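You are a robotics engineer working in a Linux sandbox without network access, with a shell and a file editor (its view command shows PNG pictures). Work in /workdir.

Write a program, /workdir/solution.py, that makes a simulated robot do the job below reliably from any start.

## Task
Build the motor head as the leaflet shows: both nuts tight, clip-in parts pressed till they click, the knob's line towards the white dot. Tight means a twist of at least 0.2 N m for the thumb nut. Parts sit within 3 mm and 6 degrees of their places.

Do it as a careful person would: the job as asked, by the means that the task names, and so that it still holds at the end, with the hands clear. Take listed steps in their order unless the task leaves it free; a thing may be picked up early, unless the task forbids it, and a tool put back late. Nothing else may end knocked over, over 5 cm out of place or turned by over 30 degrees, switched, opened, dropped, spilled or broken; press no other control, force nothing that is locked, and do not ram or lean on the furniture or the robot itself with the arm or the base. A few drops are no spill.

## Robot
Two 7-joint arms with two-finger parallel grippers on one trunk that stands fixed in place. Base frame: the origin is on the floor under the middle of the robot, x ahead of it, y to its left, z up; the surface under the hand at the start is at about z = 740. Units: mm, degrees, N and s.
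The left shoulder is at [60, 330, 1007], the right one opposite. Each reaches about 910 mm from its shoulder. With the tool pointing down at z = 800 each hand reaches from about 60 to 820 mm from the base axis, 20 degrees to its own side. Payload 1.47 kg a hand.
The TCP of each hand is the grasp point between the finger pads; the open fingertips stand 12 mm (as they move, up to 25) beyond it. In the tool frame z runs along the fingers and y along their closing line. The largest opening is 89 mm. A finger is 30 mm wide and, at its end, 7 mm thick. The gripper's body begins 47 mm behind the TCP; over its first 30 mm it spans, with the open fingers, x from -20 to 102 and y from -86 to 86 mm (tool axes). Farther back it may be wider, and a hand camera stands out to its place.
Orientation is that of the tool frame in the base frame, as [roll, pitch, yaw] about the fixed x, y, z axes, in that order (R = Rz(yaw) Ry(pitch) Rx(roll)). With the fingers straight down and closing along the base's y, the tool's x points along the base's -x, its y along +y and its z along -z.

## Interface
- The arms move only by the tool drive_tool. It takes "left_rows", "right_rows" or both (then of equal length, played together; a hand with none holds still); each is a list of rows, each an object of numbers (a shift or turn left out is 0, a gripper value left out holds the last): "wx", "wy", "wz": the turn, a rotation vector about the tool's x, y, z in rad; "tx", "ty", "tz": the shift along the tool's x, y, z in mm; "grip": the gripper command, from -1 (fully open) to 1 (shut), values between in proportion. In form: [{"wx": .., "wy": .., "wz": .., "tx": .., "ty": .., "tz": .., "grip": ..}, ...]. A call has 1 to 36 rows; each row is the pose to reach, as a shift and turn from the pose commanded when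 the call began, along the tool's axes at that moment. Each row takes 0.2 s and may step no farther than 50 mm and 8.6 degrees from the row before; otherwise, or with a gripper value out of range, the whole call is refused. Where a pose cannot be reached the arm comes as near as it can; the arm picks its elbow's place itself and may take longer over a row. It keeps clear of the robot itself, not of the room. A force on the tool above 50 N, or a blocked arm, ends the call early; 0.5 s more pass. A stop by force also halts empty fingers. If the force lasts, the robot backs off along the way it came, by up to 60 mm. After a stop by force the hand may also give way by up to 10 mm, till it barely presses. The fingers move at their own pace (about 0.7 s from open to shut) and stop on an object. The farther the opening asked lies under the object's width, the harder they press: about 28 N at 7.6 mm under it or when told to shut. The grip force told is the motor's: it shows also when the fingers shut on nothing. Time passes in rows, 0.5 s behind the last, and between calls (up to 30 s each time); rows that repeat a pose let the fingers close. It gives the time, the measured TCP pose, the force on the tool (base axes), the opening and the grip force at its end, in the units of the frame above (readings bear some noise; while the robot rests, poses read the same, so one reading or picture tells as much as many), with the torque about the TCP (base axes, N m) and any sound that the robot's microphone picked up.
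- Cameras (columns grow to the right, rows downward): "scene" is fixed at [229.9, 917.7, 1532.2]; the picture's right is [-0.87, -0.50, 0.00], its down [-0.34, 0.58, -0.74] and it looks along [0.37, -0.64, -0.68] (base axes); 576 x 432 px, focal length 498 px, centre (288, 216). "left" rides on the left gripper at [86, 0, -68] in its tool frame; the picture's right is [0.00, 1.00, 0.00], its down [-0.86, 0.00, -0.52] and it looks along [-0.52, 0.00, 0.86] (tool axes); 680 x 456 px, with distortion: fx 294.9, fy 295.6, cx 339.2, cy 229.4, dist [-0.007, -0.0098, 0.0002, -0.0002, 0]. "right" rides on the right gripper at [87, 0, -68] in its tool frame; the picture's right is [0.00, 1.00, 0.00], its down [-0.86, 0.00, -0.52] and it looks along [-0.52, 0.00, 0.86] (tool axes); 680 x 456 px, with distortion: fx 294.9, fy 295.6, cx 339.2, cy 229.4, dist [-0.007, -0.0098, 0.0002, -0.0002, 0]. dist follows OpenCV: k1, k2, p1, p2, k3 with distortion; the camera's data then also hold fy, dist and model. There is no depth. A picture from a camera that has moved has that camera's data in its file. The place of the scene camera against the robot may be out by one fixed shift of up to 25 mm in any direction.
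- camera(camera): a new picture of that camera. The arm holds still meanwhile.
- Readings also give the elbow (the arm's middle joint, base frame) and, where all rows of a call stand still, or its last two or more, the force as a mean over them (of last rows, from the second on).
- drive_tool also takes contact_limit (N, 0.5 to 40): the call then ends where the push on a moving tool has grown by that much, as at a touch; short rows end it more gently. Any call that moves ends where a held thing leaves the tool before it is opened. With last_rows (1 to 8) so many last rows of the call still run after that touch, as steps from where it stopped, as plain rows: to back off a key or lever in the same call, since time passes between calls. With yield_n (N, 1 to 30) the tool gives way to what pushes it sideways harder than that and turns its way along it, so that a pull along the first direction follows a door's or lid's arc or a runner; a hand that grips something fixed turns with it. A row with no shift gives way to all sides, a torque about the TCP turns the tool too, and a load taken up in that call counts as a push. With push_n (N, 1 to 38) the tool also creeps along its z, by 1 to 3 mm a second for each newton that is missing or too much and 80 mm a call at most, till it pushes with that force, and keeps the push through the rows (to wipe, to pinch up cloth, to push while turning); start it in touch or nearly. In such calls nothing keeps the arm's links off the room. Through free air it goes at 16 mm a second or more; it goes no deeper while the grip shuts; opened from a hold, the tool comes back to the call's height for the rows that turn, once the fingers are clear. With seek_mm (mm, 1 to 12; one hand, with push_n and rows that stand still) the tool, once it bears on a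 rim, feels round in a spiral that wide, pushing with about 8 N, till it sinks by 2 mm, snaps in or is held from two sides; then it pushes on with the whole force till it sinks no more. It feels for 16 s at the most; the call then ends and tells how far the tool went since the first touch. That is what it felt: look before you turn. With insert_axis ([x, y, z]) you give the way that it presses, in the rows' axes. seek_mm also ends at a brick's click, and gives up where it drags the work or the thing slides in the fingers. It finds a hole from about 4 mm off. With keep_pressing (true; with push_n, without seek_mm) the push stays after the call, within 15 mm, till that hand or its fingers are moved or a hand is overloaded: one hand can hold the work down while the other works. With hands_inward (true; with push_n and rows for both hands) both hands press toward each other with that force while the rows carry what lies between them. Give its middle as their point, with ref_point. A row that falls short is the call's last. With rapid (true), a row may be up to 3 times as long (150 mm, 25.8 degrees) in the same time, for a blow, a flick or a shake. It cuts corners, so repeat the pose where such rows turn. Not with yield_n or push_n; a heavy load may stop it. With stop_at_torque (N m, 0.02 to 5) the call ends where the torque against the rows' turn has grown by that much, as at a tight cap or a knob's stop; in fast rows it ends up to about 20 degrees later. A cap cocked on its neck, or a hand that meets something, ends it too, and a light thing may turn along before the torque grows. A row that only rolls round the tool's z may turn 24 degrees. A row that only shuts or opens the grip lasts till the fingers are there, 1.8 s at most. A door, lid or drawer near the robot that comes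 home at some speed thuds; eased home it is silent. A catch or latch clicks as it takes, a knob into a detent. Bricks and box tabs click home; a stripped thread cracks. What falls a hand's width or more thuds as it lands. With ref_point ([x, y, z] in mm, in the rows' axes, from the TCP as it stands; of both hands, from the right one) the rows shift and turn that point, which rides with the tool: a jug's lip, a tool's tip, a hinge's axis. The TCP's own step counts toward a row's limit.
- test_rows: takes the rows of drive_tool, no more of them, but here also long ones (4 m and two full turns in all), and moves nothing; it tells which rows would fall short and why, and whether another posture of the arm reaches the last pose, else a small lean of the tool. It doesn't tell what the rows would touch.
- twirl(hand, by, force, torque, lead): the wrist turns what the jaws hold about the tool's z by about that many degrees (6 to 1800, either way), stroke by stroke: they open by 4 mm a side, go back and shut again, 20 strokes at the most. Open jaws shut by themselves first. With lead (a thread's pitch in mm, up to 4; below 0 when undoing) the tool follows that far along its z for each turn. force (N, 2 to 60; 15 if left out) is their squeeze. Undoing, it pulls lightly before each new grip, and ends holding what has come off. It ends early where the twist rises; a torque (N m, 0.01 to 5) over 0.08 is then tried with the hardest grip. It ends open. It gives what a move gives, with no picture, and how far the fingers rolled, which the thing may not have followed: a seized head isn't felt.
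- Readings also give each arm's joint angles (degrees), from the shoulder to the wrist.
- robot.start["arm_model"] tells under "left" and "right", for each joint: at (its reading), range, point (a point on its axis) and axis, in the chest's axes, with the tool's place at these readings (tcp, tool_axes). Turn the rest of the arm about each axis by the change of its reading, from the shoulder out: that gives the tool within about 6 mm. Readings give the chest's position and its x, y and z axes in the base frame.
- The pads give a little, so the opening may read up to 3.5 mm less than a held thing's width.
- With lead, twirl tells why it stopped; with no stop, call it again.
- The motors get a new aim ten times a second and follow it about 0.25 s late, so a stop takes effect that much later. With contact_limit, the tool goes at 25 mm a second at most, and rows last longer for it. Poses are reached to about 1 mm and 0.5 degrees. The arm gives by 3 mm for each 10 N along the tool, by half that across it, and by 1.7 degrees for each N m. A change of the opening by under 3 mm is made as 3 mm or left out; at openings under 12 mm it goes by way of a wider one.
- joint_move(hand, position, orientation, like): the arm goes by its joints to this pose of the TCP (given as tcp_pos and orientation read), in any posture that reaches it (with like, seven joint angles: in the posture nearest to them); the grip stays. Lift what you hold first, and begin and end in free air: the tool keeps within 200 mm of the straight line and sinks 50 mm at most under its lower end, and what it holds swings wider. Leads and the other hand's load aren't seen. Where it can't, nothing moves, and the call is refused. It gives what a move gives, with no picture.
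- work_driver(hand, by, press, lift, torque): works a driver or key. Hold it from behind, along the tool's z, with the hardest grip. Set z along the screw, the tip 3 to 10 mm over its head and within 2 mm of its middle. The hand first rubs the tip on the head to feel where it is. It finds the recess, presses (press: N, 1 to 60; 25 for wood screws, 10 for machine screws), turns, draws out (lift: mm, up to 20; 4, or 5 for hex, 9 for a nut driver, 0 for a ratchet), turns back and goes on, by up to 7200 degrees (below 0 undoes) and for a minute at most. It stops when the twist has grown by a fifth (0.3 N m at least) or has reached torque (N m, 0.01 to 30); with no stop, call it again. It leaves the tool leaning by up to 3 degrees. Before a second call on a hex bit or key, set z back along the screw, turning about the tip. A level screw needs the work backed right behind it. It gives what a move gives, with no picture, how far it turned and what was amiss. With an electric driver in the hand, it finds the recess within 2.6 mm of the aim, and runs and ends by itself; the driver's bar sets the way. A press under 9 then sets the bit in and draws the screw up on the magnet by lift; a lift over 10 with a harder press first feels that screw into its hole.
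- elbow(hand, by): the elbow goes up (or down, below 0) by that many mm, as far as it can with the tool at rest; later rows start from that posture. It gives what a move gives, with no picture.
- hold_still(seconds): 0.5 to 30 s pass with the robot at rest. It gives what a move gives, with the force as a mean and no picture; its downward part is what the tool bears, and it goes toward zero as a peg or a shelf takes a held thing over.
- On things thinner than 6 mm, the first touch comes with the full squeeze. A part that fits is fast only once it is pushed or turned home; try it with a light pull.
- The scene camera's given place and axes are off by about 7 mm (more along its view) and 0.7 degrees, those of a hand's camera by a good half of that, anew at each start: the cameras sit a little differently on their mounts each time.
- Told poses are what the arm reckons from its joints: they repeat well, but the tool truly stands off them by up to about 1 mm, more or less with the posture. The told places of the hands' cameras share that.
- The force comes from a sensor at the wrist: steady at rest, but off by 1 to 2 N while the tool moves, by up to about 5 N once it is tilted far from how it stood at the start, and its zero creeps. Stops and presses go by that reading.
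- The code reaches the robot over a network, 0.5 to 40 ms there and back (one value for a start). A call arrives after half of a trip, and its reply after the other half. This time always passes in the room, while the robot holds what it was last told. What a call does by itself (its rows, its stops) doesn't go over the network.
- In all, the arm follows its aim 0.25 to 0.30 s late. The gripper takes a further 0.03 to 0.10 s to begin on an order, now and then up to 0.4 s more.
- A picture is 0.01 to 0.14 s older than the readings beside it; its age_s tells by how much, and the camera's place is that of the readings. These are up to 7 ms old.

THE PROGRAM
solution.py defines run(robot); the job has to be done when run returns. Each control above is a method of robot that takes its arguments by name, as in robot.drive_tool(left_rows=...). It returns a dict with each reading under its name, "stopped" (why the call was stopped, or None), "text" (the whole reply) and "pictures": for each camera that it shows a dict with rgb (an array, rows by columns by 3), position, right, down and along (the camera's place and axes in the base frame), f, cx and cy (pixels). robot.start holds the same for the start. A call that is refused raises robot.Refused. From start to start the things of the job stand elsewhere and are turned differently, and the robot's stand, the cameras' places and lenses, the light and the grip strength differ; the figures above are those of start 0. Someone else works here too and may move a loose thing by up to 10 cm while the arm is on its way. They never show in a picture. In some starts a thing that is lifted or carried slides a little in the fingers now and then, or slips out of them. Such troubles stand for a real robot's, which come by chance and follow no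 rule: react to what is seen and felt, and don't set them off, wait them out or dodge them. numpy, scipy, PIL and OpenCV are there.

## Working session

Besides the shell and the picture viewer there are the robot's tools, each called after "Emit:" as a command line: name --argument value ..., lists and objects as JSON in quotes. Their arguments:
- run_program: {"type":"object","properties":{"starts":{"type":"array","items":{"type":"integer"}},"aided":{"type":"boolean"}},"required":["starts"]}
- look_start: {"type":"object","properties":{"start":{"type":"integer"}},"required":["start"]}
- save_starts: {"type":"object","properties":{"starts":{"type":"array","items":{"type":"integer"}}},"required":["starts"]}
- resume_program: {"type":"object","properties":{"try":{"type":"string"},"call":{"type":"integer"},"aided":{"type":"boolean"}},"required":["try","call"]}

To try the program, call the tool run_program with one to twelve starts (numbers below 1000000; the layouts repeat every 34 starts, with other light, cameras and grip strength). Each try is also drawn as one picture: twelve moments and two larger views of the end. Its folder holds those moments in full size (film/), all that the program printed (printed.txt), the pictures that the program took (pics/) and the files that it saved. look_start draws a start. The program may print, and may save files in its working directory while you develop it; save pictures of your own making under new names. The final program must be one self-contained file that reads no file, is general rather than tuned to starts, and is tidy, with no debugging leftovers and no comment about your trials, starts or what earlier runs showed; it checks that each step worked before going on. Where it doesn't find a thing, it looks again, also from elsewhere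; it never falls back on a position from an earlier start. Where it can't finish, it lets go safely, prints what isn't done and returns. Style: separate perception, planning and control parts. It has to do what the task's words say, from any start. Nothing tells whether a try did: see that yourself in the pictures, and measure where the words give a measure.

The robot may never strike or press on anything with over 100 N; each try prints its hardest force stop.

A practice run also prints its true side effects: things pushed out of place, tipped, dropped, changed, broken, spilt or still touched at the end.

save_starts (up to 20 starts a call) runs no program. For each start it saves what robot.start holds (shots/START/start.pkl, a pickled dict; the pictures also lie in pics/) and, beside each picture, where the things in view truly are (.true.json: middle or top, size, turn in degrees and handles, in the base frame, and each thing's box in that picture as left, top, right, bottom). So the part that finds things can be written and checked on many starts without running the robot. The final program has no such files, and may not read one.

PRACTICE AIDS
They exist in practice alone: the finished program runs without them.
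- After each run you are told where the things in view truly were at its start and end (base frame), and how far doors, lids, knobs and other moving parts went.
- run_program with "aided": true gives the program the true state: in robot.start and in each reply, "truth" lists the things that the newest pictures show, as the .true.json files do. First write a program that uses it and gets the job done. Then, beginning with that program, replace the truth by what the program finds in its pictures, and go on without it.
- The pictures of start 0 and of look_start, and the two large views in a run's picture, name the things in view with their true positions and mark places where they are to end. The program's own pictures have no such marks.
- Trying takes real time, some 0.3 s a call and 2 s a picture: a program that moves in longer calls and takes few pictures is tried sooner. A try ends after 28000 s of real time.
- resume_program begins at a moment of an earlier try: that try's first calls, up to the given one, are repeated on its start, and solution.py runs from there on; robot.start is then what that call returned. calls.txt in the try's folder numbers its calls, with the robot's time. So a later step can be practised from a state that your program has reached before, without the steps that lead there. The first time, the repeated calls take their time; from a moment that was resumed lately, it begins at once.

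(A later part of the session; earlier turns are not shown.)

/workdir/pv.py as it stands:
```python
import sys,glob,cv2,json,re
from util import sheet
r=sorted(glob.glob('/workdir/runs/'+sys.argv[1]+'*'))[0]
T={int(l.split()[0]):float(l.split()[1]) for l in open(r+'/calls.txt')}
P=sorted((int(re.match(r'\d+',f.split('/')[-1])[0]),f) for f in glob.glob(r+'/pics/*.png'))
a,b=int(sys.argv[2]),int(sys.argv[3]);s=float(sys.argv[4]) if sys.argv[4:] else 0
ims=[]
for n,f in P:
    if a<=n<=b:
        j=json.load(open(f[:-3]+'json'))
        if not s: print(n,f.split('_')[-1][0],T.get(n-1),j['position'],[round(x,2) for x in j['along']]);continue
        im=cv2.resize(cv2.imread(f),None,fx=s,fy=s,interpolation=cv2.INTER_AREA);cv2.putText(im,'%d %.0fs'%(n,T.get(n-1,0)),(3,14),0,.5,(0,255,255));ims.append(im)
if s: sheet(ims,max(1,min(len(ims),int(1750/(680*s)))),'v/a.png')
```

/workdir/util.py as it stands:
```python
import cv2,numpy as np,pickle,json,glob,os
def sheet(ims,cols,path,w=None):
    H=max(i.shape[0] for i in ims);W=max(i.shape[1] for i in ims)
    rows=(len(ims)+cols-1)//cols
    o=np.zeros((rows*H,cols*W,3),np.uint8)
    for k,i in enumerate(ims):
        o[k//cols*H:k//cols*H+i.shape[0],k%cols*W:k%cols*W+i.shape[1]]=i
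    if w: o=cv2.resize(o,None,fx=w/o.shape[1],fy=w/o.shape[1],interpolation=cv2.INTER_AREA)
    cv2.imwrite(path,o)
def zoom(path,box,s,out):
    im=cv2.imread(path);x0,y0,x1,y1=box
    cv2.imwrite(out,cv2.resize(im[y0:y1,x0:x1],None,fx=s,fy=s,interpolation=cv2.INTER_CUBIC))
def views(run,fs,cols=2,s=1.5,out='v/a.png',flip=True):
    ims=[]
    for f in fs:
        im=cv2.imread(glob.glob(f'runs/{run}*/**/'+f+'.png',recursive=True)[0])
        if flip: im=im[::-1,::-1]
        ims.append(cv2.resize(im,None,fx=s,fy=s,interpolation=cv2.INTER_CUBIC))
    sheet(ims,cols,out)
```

```bash
cd /workdir && ./py pv.py 036_start71 480 780 | awk '{printf "%s | ", $0; if (NR%2==0) print ""}'
```

```text
489 r 1121.0 [697.8, 116.1, 1075.6] [0.12, 0.47, -0.87] | 491 r 1130.7 [698.7, 116.9, 941.4] [0.12, 0.47, -0.87] | 
527 l 1203.4 [544.2, 354.0, 953.5] [-0.46, -0.75, -0.48] | 530 l 1209.1 [547.8, 351.6, 864.3] [-0.48, -0.73, -0.48] | 
548 l 1247.5 [615.2, 435.0, 978.9] [-0.62, -0.36, -0.7] | 550 l 1249.2 [615.8, 433.8, 868.4] [-0.62, -0.36, -0.69] | 
560 l 1265.8 [702.6, 389.3, 1010.0] [0.02, -0.72, -0.69] | 562 l 1270.6 [702.1, 389.1, 871.5] [0.02, -0.72, -0.69] | 
598 l 1345.3 [409.6, -216.0, 999.3] [0.43, 0.29, -0.85] | 600 l 1352.5 [409.6, -215.9, 924.3] [0.43, 0.29, -0.85] | 
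614 r 1377.8 [552.9, -82.4, 1047.0] [-0.22, -0.26, -0.94] | 616 r 1381.2 [373.9, -148.1, 1046.7] [0.33, -0.06, -0.94] | 
618 r 1387.7 [519.6, -270.6, 1046.2] [-0.12, 0.32, -0.94] | 625 l 1405.3 [554.3, -117.7, 999.8] [-0.43, -0.29, -0.85] | 
627 l 1409.8 [553.7, -119.6, 924.6] [-0.43, -0.28, -0.85] | 636 l 1425.6 [733.0, 131.7, 1066.7] [-0.52, -0.01, -0.86] | 
647 l 1444.6 [551.2, 183.3, 1058.8] [0.3, -0.17, -0.94] | 649 l 1452.8 [646.5, 18.0, 1057.4] [0.0, 0.35, -0.94] | 
651 l 1458.1 [741.8, 182.4, 1058.4] [-0.29, -0.17, -0.94] | 653 l 1461.6 [477.6, -125.7, 999.6] [0.26, 0.46, -0.85] | 
656 l 1466.8 [476.0, -125.6, 924.3] [0.26, 0.45, -0.85] | 665 l 1474.8 [733.4, 132.7, 1065.7] [-0.51, -0.01, -0.86] | 
667 l 1482.1 [733.8, 133.3, 935.4] [-0.52, -0.01, -0.86] | 682 l 1526.5 [344.4, -276.4, 978.5] [0.72, 0.07, -0.69] | 
684 l 1529.5 [344.3, -276.5, 898.1] [0.72, 0.08, -0.69] | 698 r 1564.1 [516.1, -180.0, 1046.2] [-0.22, -0.26, -0.94] | 
700 r 1576.6 [336.7, -247.3, 1046.8] [0.33, -0.06, -0.94] | 702 r 1579.1 [483.2, -369.7, 1046.2] [-0.12, 0.32, -0.94] | 
707 l 1595.5 [430.4, 118.5, 1058.7] [0.46, 0.16, -0.87] | 709 l 1598.2 [620.5, -1.2, 1118.5] [-0.0, 0.16, -0.99] | 
711 l 1602.9 [611.4, 180.9, 1129.4] [0.03, -0.0, -1.0] | 713 l 1604.5 [760.8, 431.2, 1109.5] [-0.11, 0.0, -0.99] | 
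715 l 1607.9 [599.0, 682.8, 1109.1] [0.06, -0.16, -0.98] | 717 l 1611.0 [639.6, 400.7, 1118.9] [-0.05, -0.18, -0.98] | 
719 l 1612.9 [439.2, 501.7, 1098.7] [0.27, -0.0, -0.96] | 722 r 1625.8 [429.1, -200.7, 1059.9] [0.47, 0.14, -0.87] | 
724 r 1628.0 [639.2, -19.6, 1120.4] [-0.05, -0.11, -0.99] | 726 r 1630.8 [599.7, -98.7, 1130.4] [-0.0, 0.1, -0.99] | 
728 r 1640.1 [759.2, -227.9, 1111.5] [0.0, 0.0, -1.0] | 730 r 1643.6 [620.7, -400.1, 1109.9] [0.05, 0.19, -0.98] | 
732 r 1645.6 [440.7, -330.4, 1100.4] [0.27, 0.08, -0.96] | 736 l 1650.8 [715.2, 303.2, 1050.7] [-0.21, -0.26, -0.94] | 
738 l 1652.2 [537.1, 237.2, 1050.4] [0.33, -0.06, -0.94] | 740 l 1655.0 [683.5, 113.3, 1051.1] [-0.11, 0.32, -0.94] | 
742 l 1656.8 [721.1, 637.3, 1110.8] [-0.05, -0.2, -0.98] | 744 l 1664.0 [596.5, 595.0, 1110.7] [0.34, -0.06, -0.94] | 
746 l 1666.1 [743.3, 472.7, 1111.4] [-0.12, 0.32, -0.94] | 750 r 1671.6 [767.5, -15.6, 1101.5] [-0.22, -0.26, -0.94] | 
752 r 1674.7 [587.7, -84.0, 1102.7] [0.33, -0.06, -0.94] | 754 r 1676.6 [734.6, -205.7, 1101.9] [-0.12, 0.32, -0.94] | 
757 l 1700.9 [501.8, 264.9, 1055.3] [-0.22, -0.26, -0.94] | 759 l 1702.4 [322.1, 200.5, 1056.3] [0.33, -0.06, -0.94] | 
761 l 1705.4 [468.7, 77.3, 1056.9] [-0.11, 0.32, -0.94] | 763 l 1708.2 [854.0, 333.1, 1051.2] [0.05, 0.16, -0.99] | 
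765 l 1709.8 [859.5, 330.5, 1051.5] [0.08, 0.14, -0.99] | 768 l 1742.4 [860.0, 330.2, 964.6] [0.08, 0.14, -0.99] | 
772 l 1748.2 [829.3, 458.5, 1084.2] [0.06, -0.33, -0.94] | 774 l 1750.1 [765.6, 277.9, 1084.4] [0.26, 0.22, -0.94] | 
776 l 1763.7 [822.6, 307.8, 1083.4] [0.09, 0.14, -0.99] | 779 r 1765.4 [430.0, -156.5, 1046.4] [0.06, -0.33, -0.94] | 
```

```bash
cd /workdir && ./py pv.py 036_start71 595 703 0.42; sed -n '595,700p' runs/036_start71/calls.txt | tr '\n' ';'
```

```text
595 1343.7 s joint_move;596 1343.7 s camera;597 1345.3 s joint_move;598 1345.3 s camera;599 1352.5 s joint_move;600 1352.5 s camera;601 1356.8 s drive_tool;602 1356.8 s camera;603 1358.3 s drive_tool;604 1359.2 s drive_tool;605 1361.6 s drive_tool;606 1363.2 s drive_tool;607 1364.3 s drive_tool;608 1365.9 s drive_tool;609 1368.3 s drive_tool;610 1371.3 s joint_move;611 1371.3 s camera;612 1377.8 s drive_tool;613 1377.8 s camera;614 1379.5 s drive_tool;615 1381.2 s drive_tool;616 1386.6 s drive_tool;617 1387.7 s drive_tool;618 1389.5 s drive_tool;619 1391.5 s drive_tool;620 1393.1 s drive_tool;621 1394.6 s joint_move;622 1399.0 s drive_tool;623 1403.8 s drive_tool;624 1405.3 s drive_tool;625 1407.0 s drive_tool;626 1409.8 s drive_tool;627 1412.6 s joint_move;628 1412.7 s camera;629 1417.3 s drive_tool;630 1417.3 s camera;631 1418.8 s drive_tool;632 1419.8 s drive_tool;633 1422.2 s drive_tool;634 1423.7 s drive_tool;635 1425.6 s drive_tool;636 1426.6 s drive_tool;637 1427.5 s drive_tool;638 1428.9 s drive_tool;639 1431.2 s drive_tool;640 1434.2 s joint_move;641 1436.8 s joint_move;642 1439.3 s joint_move;643 1439.3 s camera;644 1442.9 s joint_move;645 1442.9 s camera;646 1444.6 s joint_move;647 1444.6 s camera;648 1452.8 s drive_tool;649 1455.8 s joint_move;650 1458.1 s drive_tool;651 1461.6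 s joint_move;652 1461.6 s camera;653 1463.6 s joint_move;654 1463.6 s camera;655 1466.8 s joint_move;656 1466.8 s camera;657 1468.7 s joint_move;658 1468.7 s camera;659 1470.0 s joint_move;660 1470.0 s camera;661 1472.8 s joint_move;662 1472.8 s camera;663 1474.8 s joint_move;664 1474.8 s camera;665 1478.3 s joint_move;666 1482.1 s joint_move;667 1482.1 s camera;668 1484.2 s joint_move;669 1484.3 s camera;670 1487.5 s joint_move;671 1487.6 s camera;672 1489.8 s joint_move;673 1489.8 s camera;674 1492.9 s joint_move;675 1492.9 s camera;676 1494.8 s joint_move;677 1494.8 s camera;678 1519.4 s joint_move;679 1522.5 s joint_move;680 1522.5 s camera;681 1526.5 s joint_move;682 1526.5 s camera;683 1529.5 s joint_move;684 1529.5 s camera;685 1540.3 s joint_move;686 1540.3 s camera;687 1543.6 s joint_move;688 1543.6 s camera;689 1545.6 s joint_move;690 1545.6 s camera;691 1555.4 s joint_move;692 1557.3 s joint_move;693 1559.0 s joint_move;694 1559.0 s camera;695 1562.3 s joint_move;696 1562.3 s camera;697 1564.1 s joint_move;698 1564.1 s camera;699 1576.6 s joint_move;700 1579.0 s joint_move;
```

View /workdir/v/a.png

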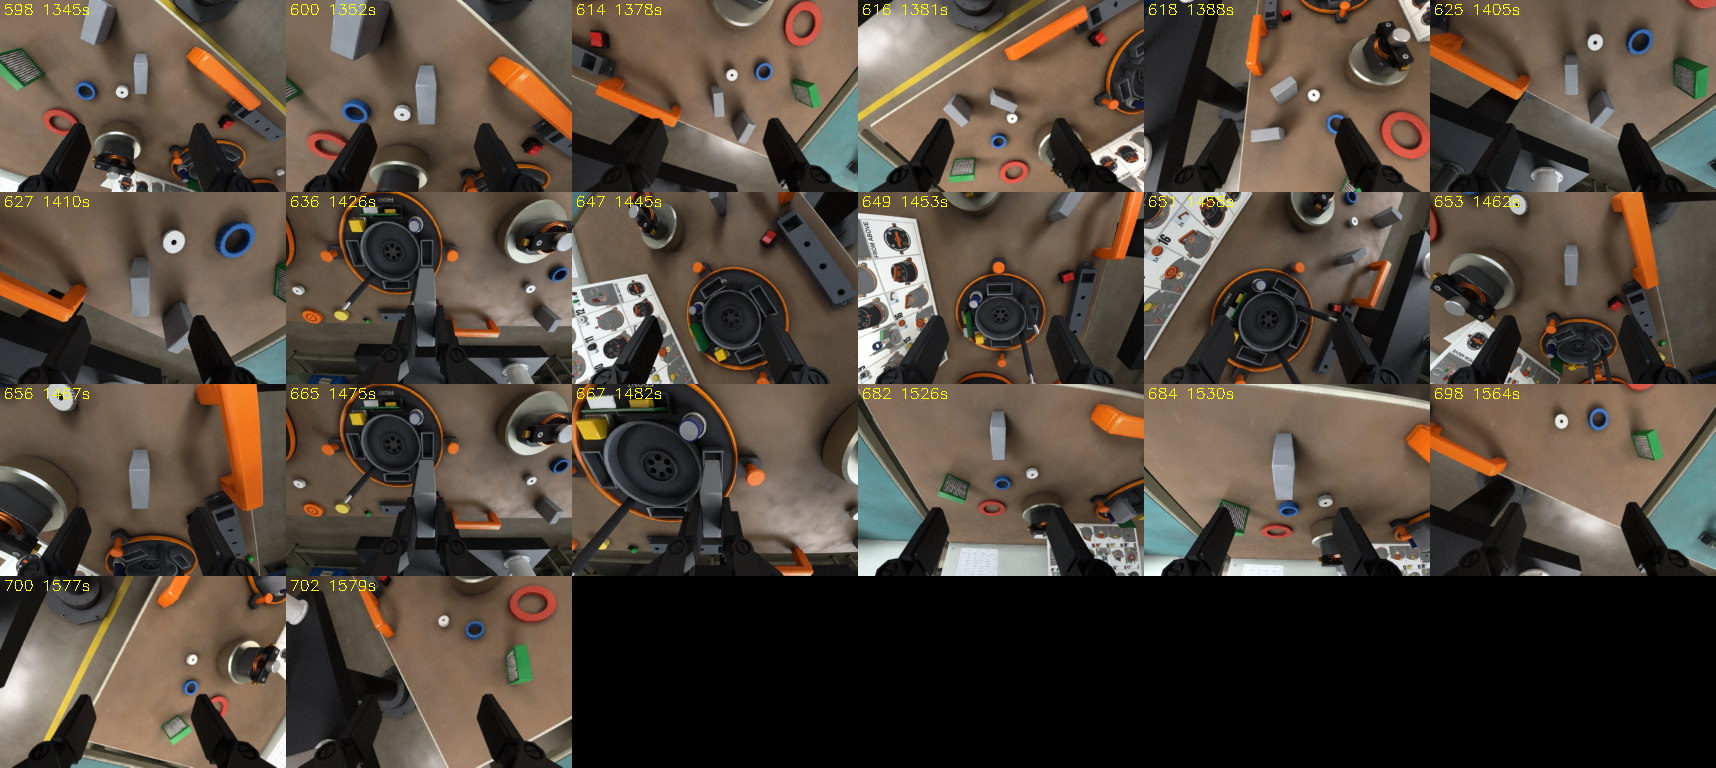

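```bash
cd /workdir && sed -n 1,470p src/40_planning.py
```

```text
# ======================================================================================
# Planning
# ======================================================================================

# ---- The arms ----

HANDS = ("left", "right")
SIDE = {"left": -1, "right": 1}
SHOULDER = {hand: np.array([60.0, -330.0 * SIDE[hand], 1007.0]) for hand in HANDS}
UPPER_ARM, FOREARM, WRIST_TO_TCP = np.array([52.5, 0, 293]), np.array([-77.5, 0, 342.5]), np.array([-76, 0, 246.8])
JOINT_RANGE = np.array([(-175, 175), (-116, 118), (-175, 175), (23, 181), (-175, 175), (-95, 178), (-175, 175)], float)
HALF_TURN = np.diag([-1.0, -1.0, 1.0])
ARM_RADIUS, WRIST_REACH = 58, 638.0


def nearest_hand(point):
    return min(HANDS, key=lambda hand: np.linalg.norm(point - SHOULDER[hand]))


def spins(axis, radians):
    """Rotation matrices about the y or the z axis."""
    i, j, k = {"y": (2, 0, 1), "z": (0, 1, 2)}[axis]
    matrices = np.zeros(np.shape(radians) + (3, 3))
    matrices[..., i, i] = matrices[..., j, j] = np.cos(radians)
    matrices[..., j, i], matrices[..., i, j], matrices[..., k, k] = np.sin(radians), -np.sin(radians), 1
    return matrices


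def joint_signs(hand):
    return np.where(np.arange(7) % 2, 1, SIDE[hand])


def forward(hand, joints):
    """The tool's poses, the elbows and the wrists for rows of joint angles."""
    q = np.moveaxis(np.radians(joints * joint_signs(hand)), -1, 0)
    axes = spins("z", q[0]) @ spins("y", q[1]) @ spins("z", q[2])
    elbows, axes = SHOULDER[hand] + axes @ UPPER_ARM, axes @ spins("y", q[3])
    wrists, axes = elbows + axes @ FOREARM, axes @ spins("z", q[4]) @ spins("y", q[5])
    tools = np.tile(np.eye(4), axes.shape[:-2] + (1, 1))
    tools[..., :3, :3], tools[..., :3, 3] = axes @ spins("z", q[6]) @ HALF_TURN, wrists + axes @ WRIST_TO_TCP
    return tools, elbows, wrists


def postures(hand, tools, step):
    """The ways to reach each pose, for steps of the last joint: whose pose it is, joint angles, elbow and wrist."""
    rolls = np.radians(np.arange(-162, 163, step))
    owner, q7 = (a.ravel() for a in np.meshgrid(np.arange(len(tools)), rolls, indexing="ij"))
    last = tools[owner, :3, :3] @ HALF_TURN @ spins("z", -q7)
    reach = tools[owner, :3, 3] - SHOULDER[hand] - last @ WRIST_TO_TCP
    upper, fore = np.linalg.norm(UPPER_ARM), np.linalg.norm(FOREARM)
    bend = (dot(reach, reach) - upper ** 2 - fore ** 2) / (2 * upper * fore)
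    q4 = np.arccos(np.clip(bend, -1, 1)) + np.arctan2(*UPPER_ARM[::2]) - np.arctan2(*FOREARM[::2])
    span, seen = spins("y", -q4) @ UPPER_ARM + FOREARM, np.einsum("nji,nj->ni", last, reach)
    flex = span[:, 2] / np.hypot(seen[:, 0], seen[:, 2])
    possible = (np.abs(bend) < 1) & (np.abs(flex) < 1)
    owner, q7, last, reach, q4, span, seen, flex = (a[possible] for a in (owner, q7, last, reach, q4, span, seen, flex))
    ways = []
    for wrist_way in (1, -1):
        q6 = np.arctan2(-seen[:, 0], seen[:, 2]) + wrist_way * np.arccos(flex)
        axes = last @ spins("y", -q6)
        local = np.einsum("nji,nj->ni", axes, reach)
        q5 = np.arctan2(span[:, 1], span[:, 0]) - np.arctan2(local[:, 1], local[:, 0])
        axes = axes @ spins("z", -q5) @ spins("y", -q4)
        for s in (1, -1):
            q = np.stack([np.arctan2(s * axes[:, 1, 2], s * axes[:, 0, 2]), s * np.arccos(np.clip(axes[:, 2, 2], -1, 1)),
                          np.arctan2(s * axes[:, 2, 1], -s * axes[:, 2, 0]), q4, q5, q6, q7], 1)
            joints = (np.degrees(q) * joint_signs(hand) + 180) % 360 - 180
            ways.append((owner, joints, SHOULDER[hand] + axes @ UPPER_ARM, SHOULDER[hand] + reach))
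    return [np.concatenate(column) for column in zip(*ways)]


def forearm_lift(relief, elbows, wrists):
    """How much higher forearms would have to be to clear what is on the table."""
    points = wrists[..., None, :] + np.linspace(0, 1, 7)[:, None] * (elbows - wrists)[..., None, :]
    return relief.lift(points - ARM_RADIUS * Z, ARM_RADIUS + 10)


def best_postures(hand, tools, relief, step=3, like=None):
    """For each pose the easiest posture, or one like a given one (or its own given one), and its strain (inf if there is none)."""
    owner, joints, elbows, wrists = postures(hand, tools, step)
    room = np.minimum(joints - JOINT_RANGE[:, 0], JOINT_RANGE[:, 1] - joints)
    arm, reach = unit(wrists - SHOULDER[hand]), np.linalg.norm(wrists - SHOULDER[hand], axis=1)
    elbow_side = elbows - SHOULDER[hand] - dot(elbows - SHOULDER[hand], arm)[:, None] * arm
    swivel = np.degrees(np.arccos(np.clip(dot(unit(elbow_side), unit(Z - arm[:, 2:] * arm)), -1, 1)))
    own_column, other_column = (np.linalg.norm((wrists - SHOULDER[hand] * (1, s, 1))[:, :2], axis=1) for s in (1, -1))
    strain = ((np.maximum(40 - room, 0) ** 2).sum(1) / 100 + (swivel / 25) ** 2 + np.abs(joints[:, 2:5:2]).sum(1) / 60
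              + np.maximum(260 - own_column, 0) / 20 + np.maximum(320 - other_column, 0) / 15
              + np.maximum(reach - 600, 0) / 15 + np.clip(15 - joints[:, 5], 0, 20) / 8)
    fit = ((room.min(1) > 12) & (swivel < 70) & (own_column > 150) & (other_column > 250)
           & (np.abs(joints[:, 2:5:2]).max(1) < 125))
    below = -forearm_lift(relief, elbows[fit], wrists[fit])
    strain[fit] += np.maximum(40 - below, 0) / 3
    fit[fit] = below > 12
    rank = strain if like is None else strain + np.abs(joints - np.broadcast_to(like, (len(tools), 7))[owner]).sum(1) / 8
    order = np.flatnonzero(fit)[np.argsort(-rank[fit])]
    chosen, strains = np.zeros((len(tools), 7)), np.full(len(tools), np.inf)
    chosen[owner[order]], strains[owner[order]] = joints[order], strain[order]
    return chosen, strains + 2 * failures_near(hand, tools, relief.failures) ** 2


def failures_near(hand, tools, failures):
    """For each pose, how many of some (hand, pose) that have led to a setback are much like it."""
    counts = np.zeros(len(tools))
    for tool in (tool for other, tool in failures if other == hand):
        near = np.linalg.norm(tools[:, :3, 3] - tool[:3, 3], axis=1) < 55
        counts += near & ((tools[:, :3, :3] * tool[:3, :3]).sum((1, 2)) > 1 + 2 * np.cos(np.radians(25)))
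    return counts


def posture_for(hand, tool, relief, like=None):
    joints, strains = best_postures(hand, tool[None], relief, 1, like)
    return joints[0] if np.isfinite(strains[0]) else None


# ---- Room for the hand ----

class Relief:
    """The height of the table and of some things on it, for each square mm, and the poses that have failed there.

    Between the table and the robot's stand, which is as high, there is room below."""

    CORNER, SIZE, COARSE, STAND_FRONT = np.array([100, -750]), (1100, 1800), 4, 205

    def __init__(self, things, table, failures=()):
        self.heights, self.widened, self.failures = np.full(self.SIZE, TABLE_TOP, np.float32), {}, failures
        if table is not None:
            self.heights[self.STAND_FRONT - self.CORNER[0]:int(table.low[0] - self.CORNER[0]) - 10] -= 60
        for thing in things:
            back = inverse(thing.pose)
            ray = np.where(np.abs(back[:3, 2]) < 1e-9, 1e-9, -back[:3, 2])
            for solid in thing.kind.shape.bulk:
                hull = moved(thing.pose, solid.hull_points())[:, :2] - self.CORNER
                low, high = (np.clip(p, 0, self.SIZE).astype(int) for p in (hull.min(0) - 1, hull.max(0) + 2))
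                if (high > low).all():
                    starts = ground_grid(low + self.CORNER, high + self.CORNER - 1, 1, 1500.0)
                    flat = moved(back, starts.reshape(-1, 3))
                    tops = 1500 - solid.hit(flat, np.broadcast_to(ray, flat.shape)).reshape(starts.shape[:2])
                    window = self.heights[low[0]:high[0], low[1]:high[1]]
                    np.maximum(window, tops, out=window)
        self.level = 25 + max([TABLE_TOP + DECK.shape.high[2]] + [
            moved(t.pose, t.kind.shape.hull)[:, 2].max() for t in things if t.kind is not LEAFLET])

    def lift(self, points, margin):
        """How much higher sets of points would have to be to clear all that lies within a margin around them."""
        cell = 1 if margin < 8 else self.COARSE
        if margin not in self.widened:
            steps = np.arange(-(margin // cell), margin // cell + 1)
            disc = (np.hypot(*np.meshgrid(steps, steps)) <= margin / cell + 0.3).astype(np.uint8)
            blocks = cv2.dilate(self.heights, np.ones((cell, cell), np.uint8))[::cell, ::cell]
            self.widened[margin] = cv2.dilate(blocks, disc)
        heights = self.widened[margin]
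        i, j = (np.clip((points[..., k] - self.CORNER[k]) / cell + 0.5, 0, heights.shape[k] - 1).astype(np.int32)
                for k in (0, 1))
        return (heights[i, j] - points[..., 2]).max(-1)


def relief_without(world, *left_out):
    return Relief(world.others(*left_out), world.table, world.failures)


@functools.lru_cache(maxsize=None)
def hand_points(opening):
    """Points on the fingers' edges, and more sparsely on the rest of the hand, in the tool frame."""
    solids = hand_kind(round(opening)).shape.solids
    fingers = [s for s in solids if s.half[1] < 6.5]
    rest = [s for s in solids if s not in fingers]
    tips = np.vstack([np.r_[s.hull_points(), s.edge_samples(4)[:, :3]] for s in fingers])
    body = np.vstack([np.r_[s.edge_samples(16)[:, :3], s.surface_samples(18)[0], s.hull_points()[::3 if s.round else 1]]
                      for s in rest])
    return tips.astype(np.float32), body.astype(np.float32)


def underside(points, cell):
    """The lowest of the points over each square of a grid."""
    points = points[np.argsort(points[:, 2])]
    return points[np.unique(np.floor(points[:, :2] / cell) @ (1, 4096), return_index=True)[1]]


def hand_lift(relief, rotation, positions, openings, margin):
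    """How much higher a hand at each of some positions would have to be, to keep a margin from what is around."""
    tips, body = (np.vstack(sets) @ rotation.T.astype(np.float32) for sets in zip(*map(hand_points, openings)))
    positions = np.asarray(positions, np.float32)[..., None, :]
    return np.maximum(relief.lift(positions + underside(tips, 1.5), margin),
                      relief.lift(positions + underside(body, 7), 4 + 2 * margin) + 2 * margin)


def lowest_point(tool, opening, load):
    """The height of the lowest point of a hand and of its load (points in the tool frame)."""
    return moved(tool, np.vstack([*hand_points(opening), load]))[:, 2].min()


# ---- Grasps ----

PAD_HALF_WIDTH, PAD_LENGTH = 15.0, 36.0
TIGHT, ROOMY = 2, 5       # margins about the fingers


@dataclass(eq=False)
class Grasps:
    """Grasps of one kind with the same turn of the tool against the part: the tool's positions, and their costs."""
    grip: Grip
    rotation: np.ndarray
    positions: np.ndarray
    costs: np.ndarray


def pad_places(grip, pitch):
    """Where the patch's middle may lie in the tool's x and z so that the pads hold well, and at what cost."""
    step = np.clip(np.hypot(*grip.patch) / 10, 1.5, 4)
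    patch = np.array([(a, b) for a in spread(grip.patch[0] / 2, step) for b in spread(grip.patch[1] / 2, step / 2)])
    cosine, sine = np.cos(np.radians(pitch)), np.sin(np.radians(pitch))
    on_pad = patch @ np.array([[cosine, sine], [sine, -cosine]])
    tip, span = fingertip(grip.width), np.abs(on_pad).max(0)
    across = np.arange(0, PAD_HALF_WIDTH + span[0], 2 * step) if pitch % 180 or grip.axis is Z else np.array([0.0, 8.0])
    depths = np.arange(tip - 22, tip + span[1], step / (1 if pitch % 180 else 2))
    places = np.array([(x, z) for x in np.r_[across, -across[1:]] for z in depths])
    spots = places[:, None] + on_pad
    inset = np.minimum(np.minimum(PAD_HALF_WIDTH - np.abs(spots[..., 0]), tip - spots[..., 1]),
                       spots[..., 1] - tip + PAD_LENGTH)
    held = np.clip(inset, 0, 1)
    weights = held / np.maximum(held.sum(1, keepdims=True), 1e-9)
    middle = weights @ patch
    extent = np.sqrt(12 * np.maximum(weights @ dot(patch, patch) - dot(middle, middle), 0))
    wanted, deepest = min(np.sqrt(12 * patch.var(0).sum()), 22), inset.max(1)
    costs = (12 * np.maximum(1 - extent / wanted, 0) + np.maximum(7 - deepest, 0) + 0.25 * np.abs(middle[:, 0])
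             + 0.05 * np.abs(weights[:, None] @ spots)[:, 0, 0] + grip.penalty)
    good = (extent > min(4, 0.8 * wanted)) & (deepest > 3.4)
    return places[good], costs[good]


@functools.lru_cache(maxsize=None)
def grasps_of(kind):
    """All ways to hold a kind, in its own frame, leaving out those that its symmetries give."""
    found = []
    for grip, pitch in itertools.product(kind.grips, range(-165, 181, 15)):
        up = X if grip.axis is Z else Z
        centred = grip.axis is not Z and not np.any(grip.centre[:2])
        for side in (1,) if centred and (kind.order != 1 or grip.headings > 1) else (1, -1):
            if abs(pitch) > grip.steepest or grip.axis is Z and not 0 <= pitch < 360 / (kind.order or 360):
                continue
            y = side * grip.axis
            rotation = np.stack([np.cross(y, -up), y, -up], 1) @ turn(Y, pitch)[:3, :3]
            places, costs = pad_places(grip, pitch)
            positions = grip.centre - places @ rotation.T[::2]
            tips, body = (np.vstack(sets) @ rotation.T for sets in zip(*map(hand_points, grip.openings)))
            body = body[np.linalg.norm(body + positions.mean(0) - kind.shape.centre, axis=1) < kind.shape.radius + 40]
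            free = kind.shape.clearance(positions[:, None] + tips).min(1) > -1
            free &= kind.shape.clearance(positions[:, None] + body).min(1, initial=9) > 2.5
            jutting = kind.shape.hull[np.abs((kind.shape.hull - grip.centre) @ grip.axis) > grip.width / 2 + 2]
            free &= hand_kind(round(grip.width)).shape.clearance((jutting - positions[:, None]) @ rotation).min(1, initial=9) > 0.9
            for spin in spins("z", 2 * np.pi * np.arange(grip.headings) / grip.headings) if free.any() else ():
                found.append(Grasps(grip, spin @ rotation, positions[free] @ spin.T, costs[free]))
    return found


def handy(tool):
    """Whether a tool points no higher than level, with its fingers side by side and its camera not underneath."""
    return tool[2, 2] < 0.02 and abs(tool[2, 1]) < 0.3 and tool[2, 0] > -0.6


class Site:
    """A pose of a part, lying free or set into a base, with what it costs each hand to hold it there in each way."""

    def __init__(self, kind, place, relief, base=None, penalty=0.0, fall=0.0):
        self.kind, self.pose, self.base, self.fall = kind, place, base, fall
        self.entry = kind.entry if base else 0.0
        families = grasps_of(kind)
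        ends = np.cumsum([0] + [len(family.costs) for family in families])
        self.costs = np.full((len(HANDS), ends[-1]), np.inf)
        self.tools, stances = np.zeros(self.costs.shape + (4, 4)), []
        for index, frame in itertools.product(range(len(families)), place @ np.array(kind.symmetries(24))):
            stance = self._stance(families[index], frame, relief)
            if stance is not None:
                stances.append((np.arange(ends[index], ends[index + 1]), *stance))
        if not stances:
            return
        typical = np.array([tools[costs.argmin()] for _, tools, costs in stances])
        headroom = 165 if base and kind in (MOTOR, COVER) else 45
        for h, hand in enumerate(HANDS):
            joints, low = best_postures(hand, typical, relief)
            raised, high = best_postures(hand, shift(z=headroom) @ typical, relief, like=joints)
            high[np.abs(raised - joints).max(1) > 40 + headroom / 3] += 30
            to_wrists = forward(hand, joints)[2] - typical[:, :3, 3]
            for (rows, tools, costs), strain, to_wrist in zip(stances, np.maximum(low, high), to_wrists):
                within = np.linalg.norm(tools[:, :3, 3] + to_wrist - SHOULDER[hand], axis=1) < WRIST_REACH
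                better = within & (costs + strain + penalty < self.costs[h, rows])
                self.costs[h, rows[better]] = (costs + strain + penalty)[better]
                self.tools[h, rows[better]] = tools[better]

    def _stance(self, family, frame, relief):
        """The tool's poses for some grasps and their costs. A part may be let go a gap above a seat that it has entered."""
        rotation = frame[:3, :3] @ family.rotation
        tilt = 180 - lean(rotation)
        if not handy(rotation):
            return None
        positions = moved(frame, family.positions)
        screwed = self.kind is NUT and self.entry > 0
        allowed = 0.0 if screwed else max(self.entry - 4, self.fall)
        lift = hand_lift(relief, rotation, positions, family.grip.openings, TIGHT) + 1.2
        free = lift <= allowed
        if screwed:
            free &= (tilt < 1) & (np.linalg.norm(family.positions[:, :2], axis=1) < 0.1)
        if not free.any():
            return None
        gaps, cramped = np.maximum(lift, 0), np.zeros(len(lift))
        cramped[free] = hand_lift(relief, rotation, positions[free], family.grip.openings, ROOMY) + 2.5 - gaps[free]
        shallow = np.maximum(min(self.entry, 9) - self.entry + gaps, 0)
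        costs = ((tilt / 30) ** 2 + 15 * abs(rotation[2, 1]) + np.clip(cramped, 0, 4) + 2 * shallow
                 + np.minimum(gaps, 1) + 0.1 * gaps)
        tools = np.tile(pose(rotation), (len(positions), 1, 1))
        tools[:, :3, 3] = positions
        return tools, np.where(free, costs, np.inf)


@dataclass(eq=False)
class Transfer:
    """One move of a part by one hand."""
    part: Thing
    hand: str
    grip: Grip
    take: np.ndarray          # the tool's pose at the part
    place: np.ndarray = None  # the part's pose at its goal
    base: Thing = None        # what it is set into there


def link_costs(start, goal):
    return start.costs + goal.costs + np.concatenate([family.costs for family in grasps_of(start.kind)])


def link(part, start, goal):
    """The move from one site to another with the best grasp."""
    families, costs = grasps_of(part.kind), link_costs(start, goal)
    index = np.unravel_index(costs.argmin(), costs.shape)
    family = families[np.searchsorted(np.cumsum([len(f.costs) for f in families]), index[1], "right")]
    place = goal.tools[index] @ inverse(start.tools[index]) @ start.pose
    return Transfer(part, HANDS[index[0]], family.grip, start.tools[index], place, goal.base)


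def plan_grasps(world, part, base=None):
    """Each hand's best grasp on a part where it is, the better one first; then rough ones."""
    relief = relief_without(world, part)
    site = Site(part.kind, part.pose, relief, base)
    while np.isfinite(site.costs).any():
        grasp = link(part, site, site)
        site.costs[HANDS.index(grasp.hand)] = np.inf
        yield grasp
    yield from plan_pinches(part, relief) if base is None else ()


def plan_pinches(part, relief):
    """Each hand's best grasp on whatever sticks out farthest to the sides, which may be askew to the part."""
    surface, options = moved(part.pose, np.r_[part.kind.shape.points, part.kind.shape.hull]), []
    for angle, tilt in itertools.product(range(0, 360, 3), (0, 20, -20, 40, -40)):
        rotation = (turn(Z, angle) @ turn(X, 180) @ turn(Y, tilt))[:3, :3]
        local = surface @ rotation
        ends = np.array([local[np.abs(local[:, 1] - end(local[:, 1])) < 1.5].mean(0) for end in (np.min, np.max)])
        grip, middle = Grip(Y, round(np.ptp(local[:, 1]))), ends.mean(0)
        skew = np.linalg.norm(ends[1, ::2] - ends[0, ::2]) / grip.width
        if grip.width > 70 or skew > 0.35:
            continue
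        asides, depths = ground_grid((-12, 3), (12, 6), 1.5, 0).reshape(-1, 3).T[:2]
        insets = PAD_HALF_WIDTH - np.ptp(ends[:, 0]) / 2 - np.abs(asides)
        positions = np.c_[middle[0] + asides, middle[1] + 0 * asides,
                          ends[:, 2].max() + depths - fingertip(grip.width)] @ rotation.T
        tight, *roomy = (hand_lift(relief, rotation, positions, grip.openings, m) > -1.2 for m in (TIGHT, 3, 4))
        costs = np.where(tight | (insets < 2.5), np.inf, 15 * skew - np.minimum(insets, 7) - depths + 2 * sum(roomy))
        options.append((costs.min() + (tilt / 30) ** 2, pose(rotation, positions[costs.argmin()]), grip))
    if not options:
        return []
    costs, tools, grips = zip(*options)
    totals = np.array([costs + best_postures(hand, np.array(tools), relief)[1] for hand in HANDS])
    best = sorted(zip(totals.min(1), HANDS, totals.argmin(1)))
    return [Transfer(part, hand, grips[k], tools[k]) for total, hand, k in best if np.isfinite(total)]


def misfit(part, seat):
    """How far a part is off a seat: sideways, upwards and in angle."""
    offsets = [inverse(seat) @ part.pose @ symmetry for symmetry in part.kind.symmetries(1)]
    angles = [angle_between(offset, UPRIGHT) if part.kind.order else lean(offset) for offset in offsets]
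    x, y, z = offsets[np.argmin(angles)][:3, 3]
    return np.hypot(x, y), z, min(angles)


def lodged(world, kind, seat):
    """A part that has entered a seat already, if there is one."""
    for part in world.loose():
        aside, height, angle = misfit(part, seat)
        if part.kind is kind and aside < 2.5 and abs(height) < kind.entry - 1 and angle < 6:
            return part
    return None


# ---- Moving a part to its seat, with stops on the way where one grasp won't do ----

STOP_COST = 9.0
NEST_PLAY = 7.0  # how far a part may lean as it is set into the rack


def free_spots(world, part, relief, count, carrier=None, keep_off=()):
    """Roomy places for a part, some way from each other and off some (point, radius).

    They lie well within reach of the hand that builds, and of the one that carries the part, or else of both by turns."""
    kind, builder = part.kind, nearest_hand((world.of(DECK) or [part])[0].centre)
    bare = (relief.heights[::5, ::5] <= TABLE_TOP).astype(np.uint8)
    grid = ground_grid(Relief.CORNER, Relief.CORNER + Relief.SIZE - 5, 5, TABLE_TOP)
    room = np.min([5 * cv2.distanceTransform(bare, cv2.DIST_L2, 5), world.table.inset(grid) - 20,
                   *(np.linalg.norm((grid - point)[..., :2], axis=2) - radius for point, radius in keep_off)], 0)
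    ranges = {hand: np.linalg.norm((grid - SHOULDER[hand])[..., :2], axis=2) for hand in HANDS}
    merit = (np.interp(room - kind.shape.radius, (-88, 12, 60), (-300, 12, 60)) - 0.3 * np.maximum(ranges[builder] - 560, 0)
             - 0.3 * np.maximum(380 - np.minimum(*ranges.values()), 0) - 0.03 * np.linalg.norm(grid - part.centre, axis=2)
             - 0.25 * np.maximum(130 - world.table.inset(grid), 0))
    farther = ranges[carrier] if carrier else np.maximum(*ranges.values())
    narrowest = (kind.shape.high - kind.shape.low)[:2].min() / 2
    merit[(room < narrowest + 12) | (farther > 790) & bool(carrier)], spots = -np.inf, []
    for k in range(count):
        shared = merit - 0.3 * np.maximum(farther - 600, 0) * bool(carrier or k % 2)
        if np.isfinite(shared.max()):
            spots.append(grid[np.unravel_index(shared.argmax(), merit.shape)])
            merit[np.linalg.norm(grid - spots[-1], axis=2) < 70] = -np.inf
    return spots


def stands_clear(kind, place, relief, table):
    """Whether a part in a pose keeps some way off all other things and off the table's edges."""
    outline = moved(place, kind.shape.edges[:, :3]) * (1, 1, 0) + TABLE_TOP * Z
    return relief.lift(outline, 12) <= 0 and table.inset(outline).min() > 30


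def stops(kind, spot, relief, table, fall=0.0):
    """Sites at a spot on the table where a part can be put down, or let fall a little, to be taken anew."""
    for rest in kind.rests + tuple(r for r in kind.rare_rests if abs(r[2, 2]) < 0.5):
        standing = rest is UPRIGHT
        span = 360 / (kind.order or 360) if standing else 360
        for angle in np.arange(0, span, 30):
            place = shift(*spot[:2]) @ turn(Z, angle) @ kind.resting(rest)
            if stands_clear(kind, place, relief, table):
                yield Site(kind, place, relief, penalty=0 if standing else 2, fall=fall)


def plan_transfer(world, part, base, seat, left_out=()):
    """The first move of the cheapest chain of moves that brings a part to its seat; None if there is none."""
    kind, relief = part.kind, relief_without(world, part, *left_out)
    start, goal = Site(kind, part.pose, relief), Site(kind, base.pose @ seat, relief, base)
    if not (np.isfinite(start.costs).any() and np.isfinite(goal.costs).any()):
        return None
    total, best = link_costs(start, goal).min(), goal
    if total < 2.2 * STOP_COST:
        return link(part, start, goal)
    sites = [Site(kind, rack.pose @ nest @ turn(X, tilt), relief, rack, STOP_COST + abs(tilt))
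             for rack, nest in world.berths(kind, NESTS) if lodged(world, kind, rack.pose @ nest) is None
             for tilt in (0, NEST_PLAY, -NEST_PLAY)]
    for spot in free_spots(world, part, relief, 6):
        sites += stops(kind, spot, relief, world.table)
        onward = [link_costs(site, goal).min() for site in sites]
        hopeful = [(sites[k], onward[k]) for k in np.argsort(onward)[:8]]
        for site, direct in zip(sites, onward):
            first = link_costs(start, site).min() + STOP_COST
            if first < total:
                rest = min([direct] + [link_costs(site, other).min() + STOP_COST + last for other, last in hopeful])
                if first + rest < total:
                    best, total = site, first + rest
        if total < 4 * STOP_COST:
            break
    trace("plan", kind.name, total)
    return link(part, start, best) if np.isfinite(total) else None


def plan_set_down(world, transfer, grasp, keep_off=()):
```

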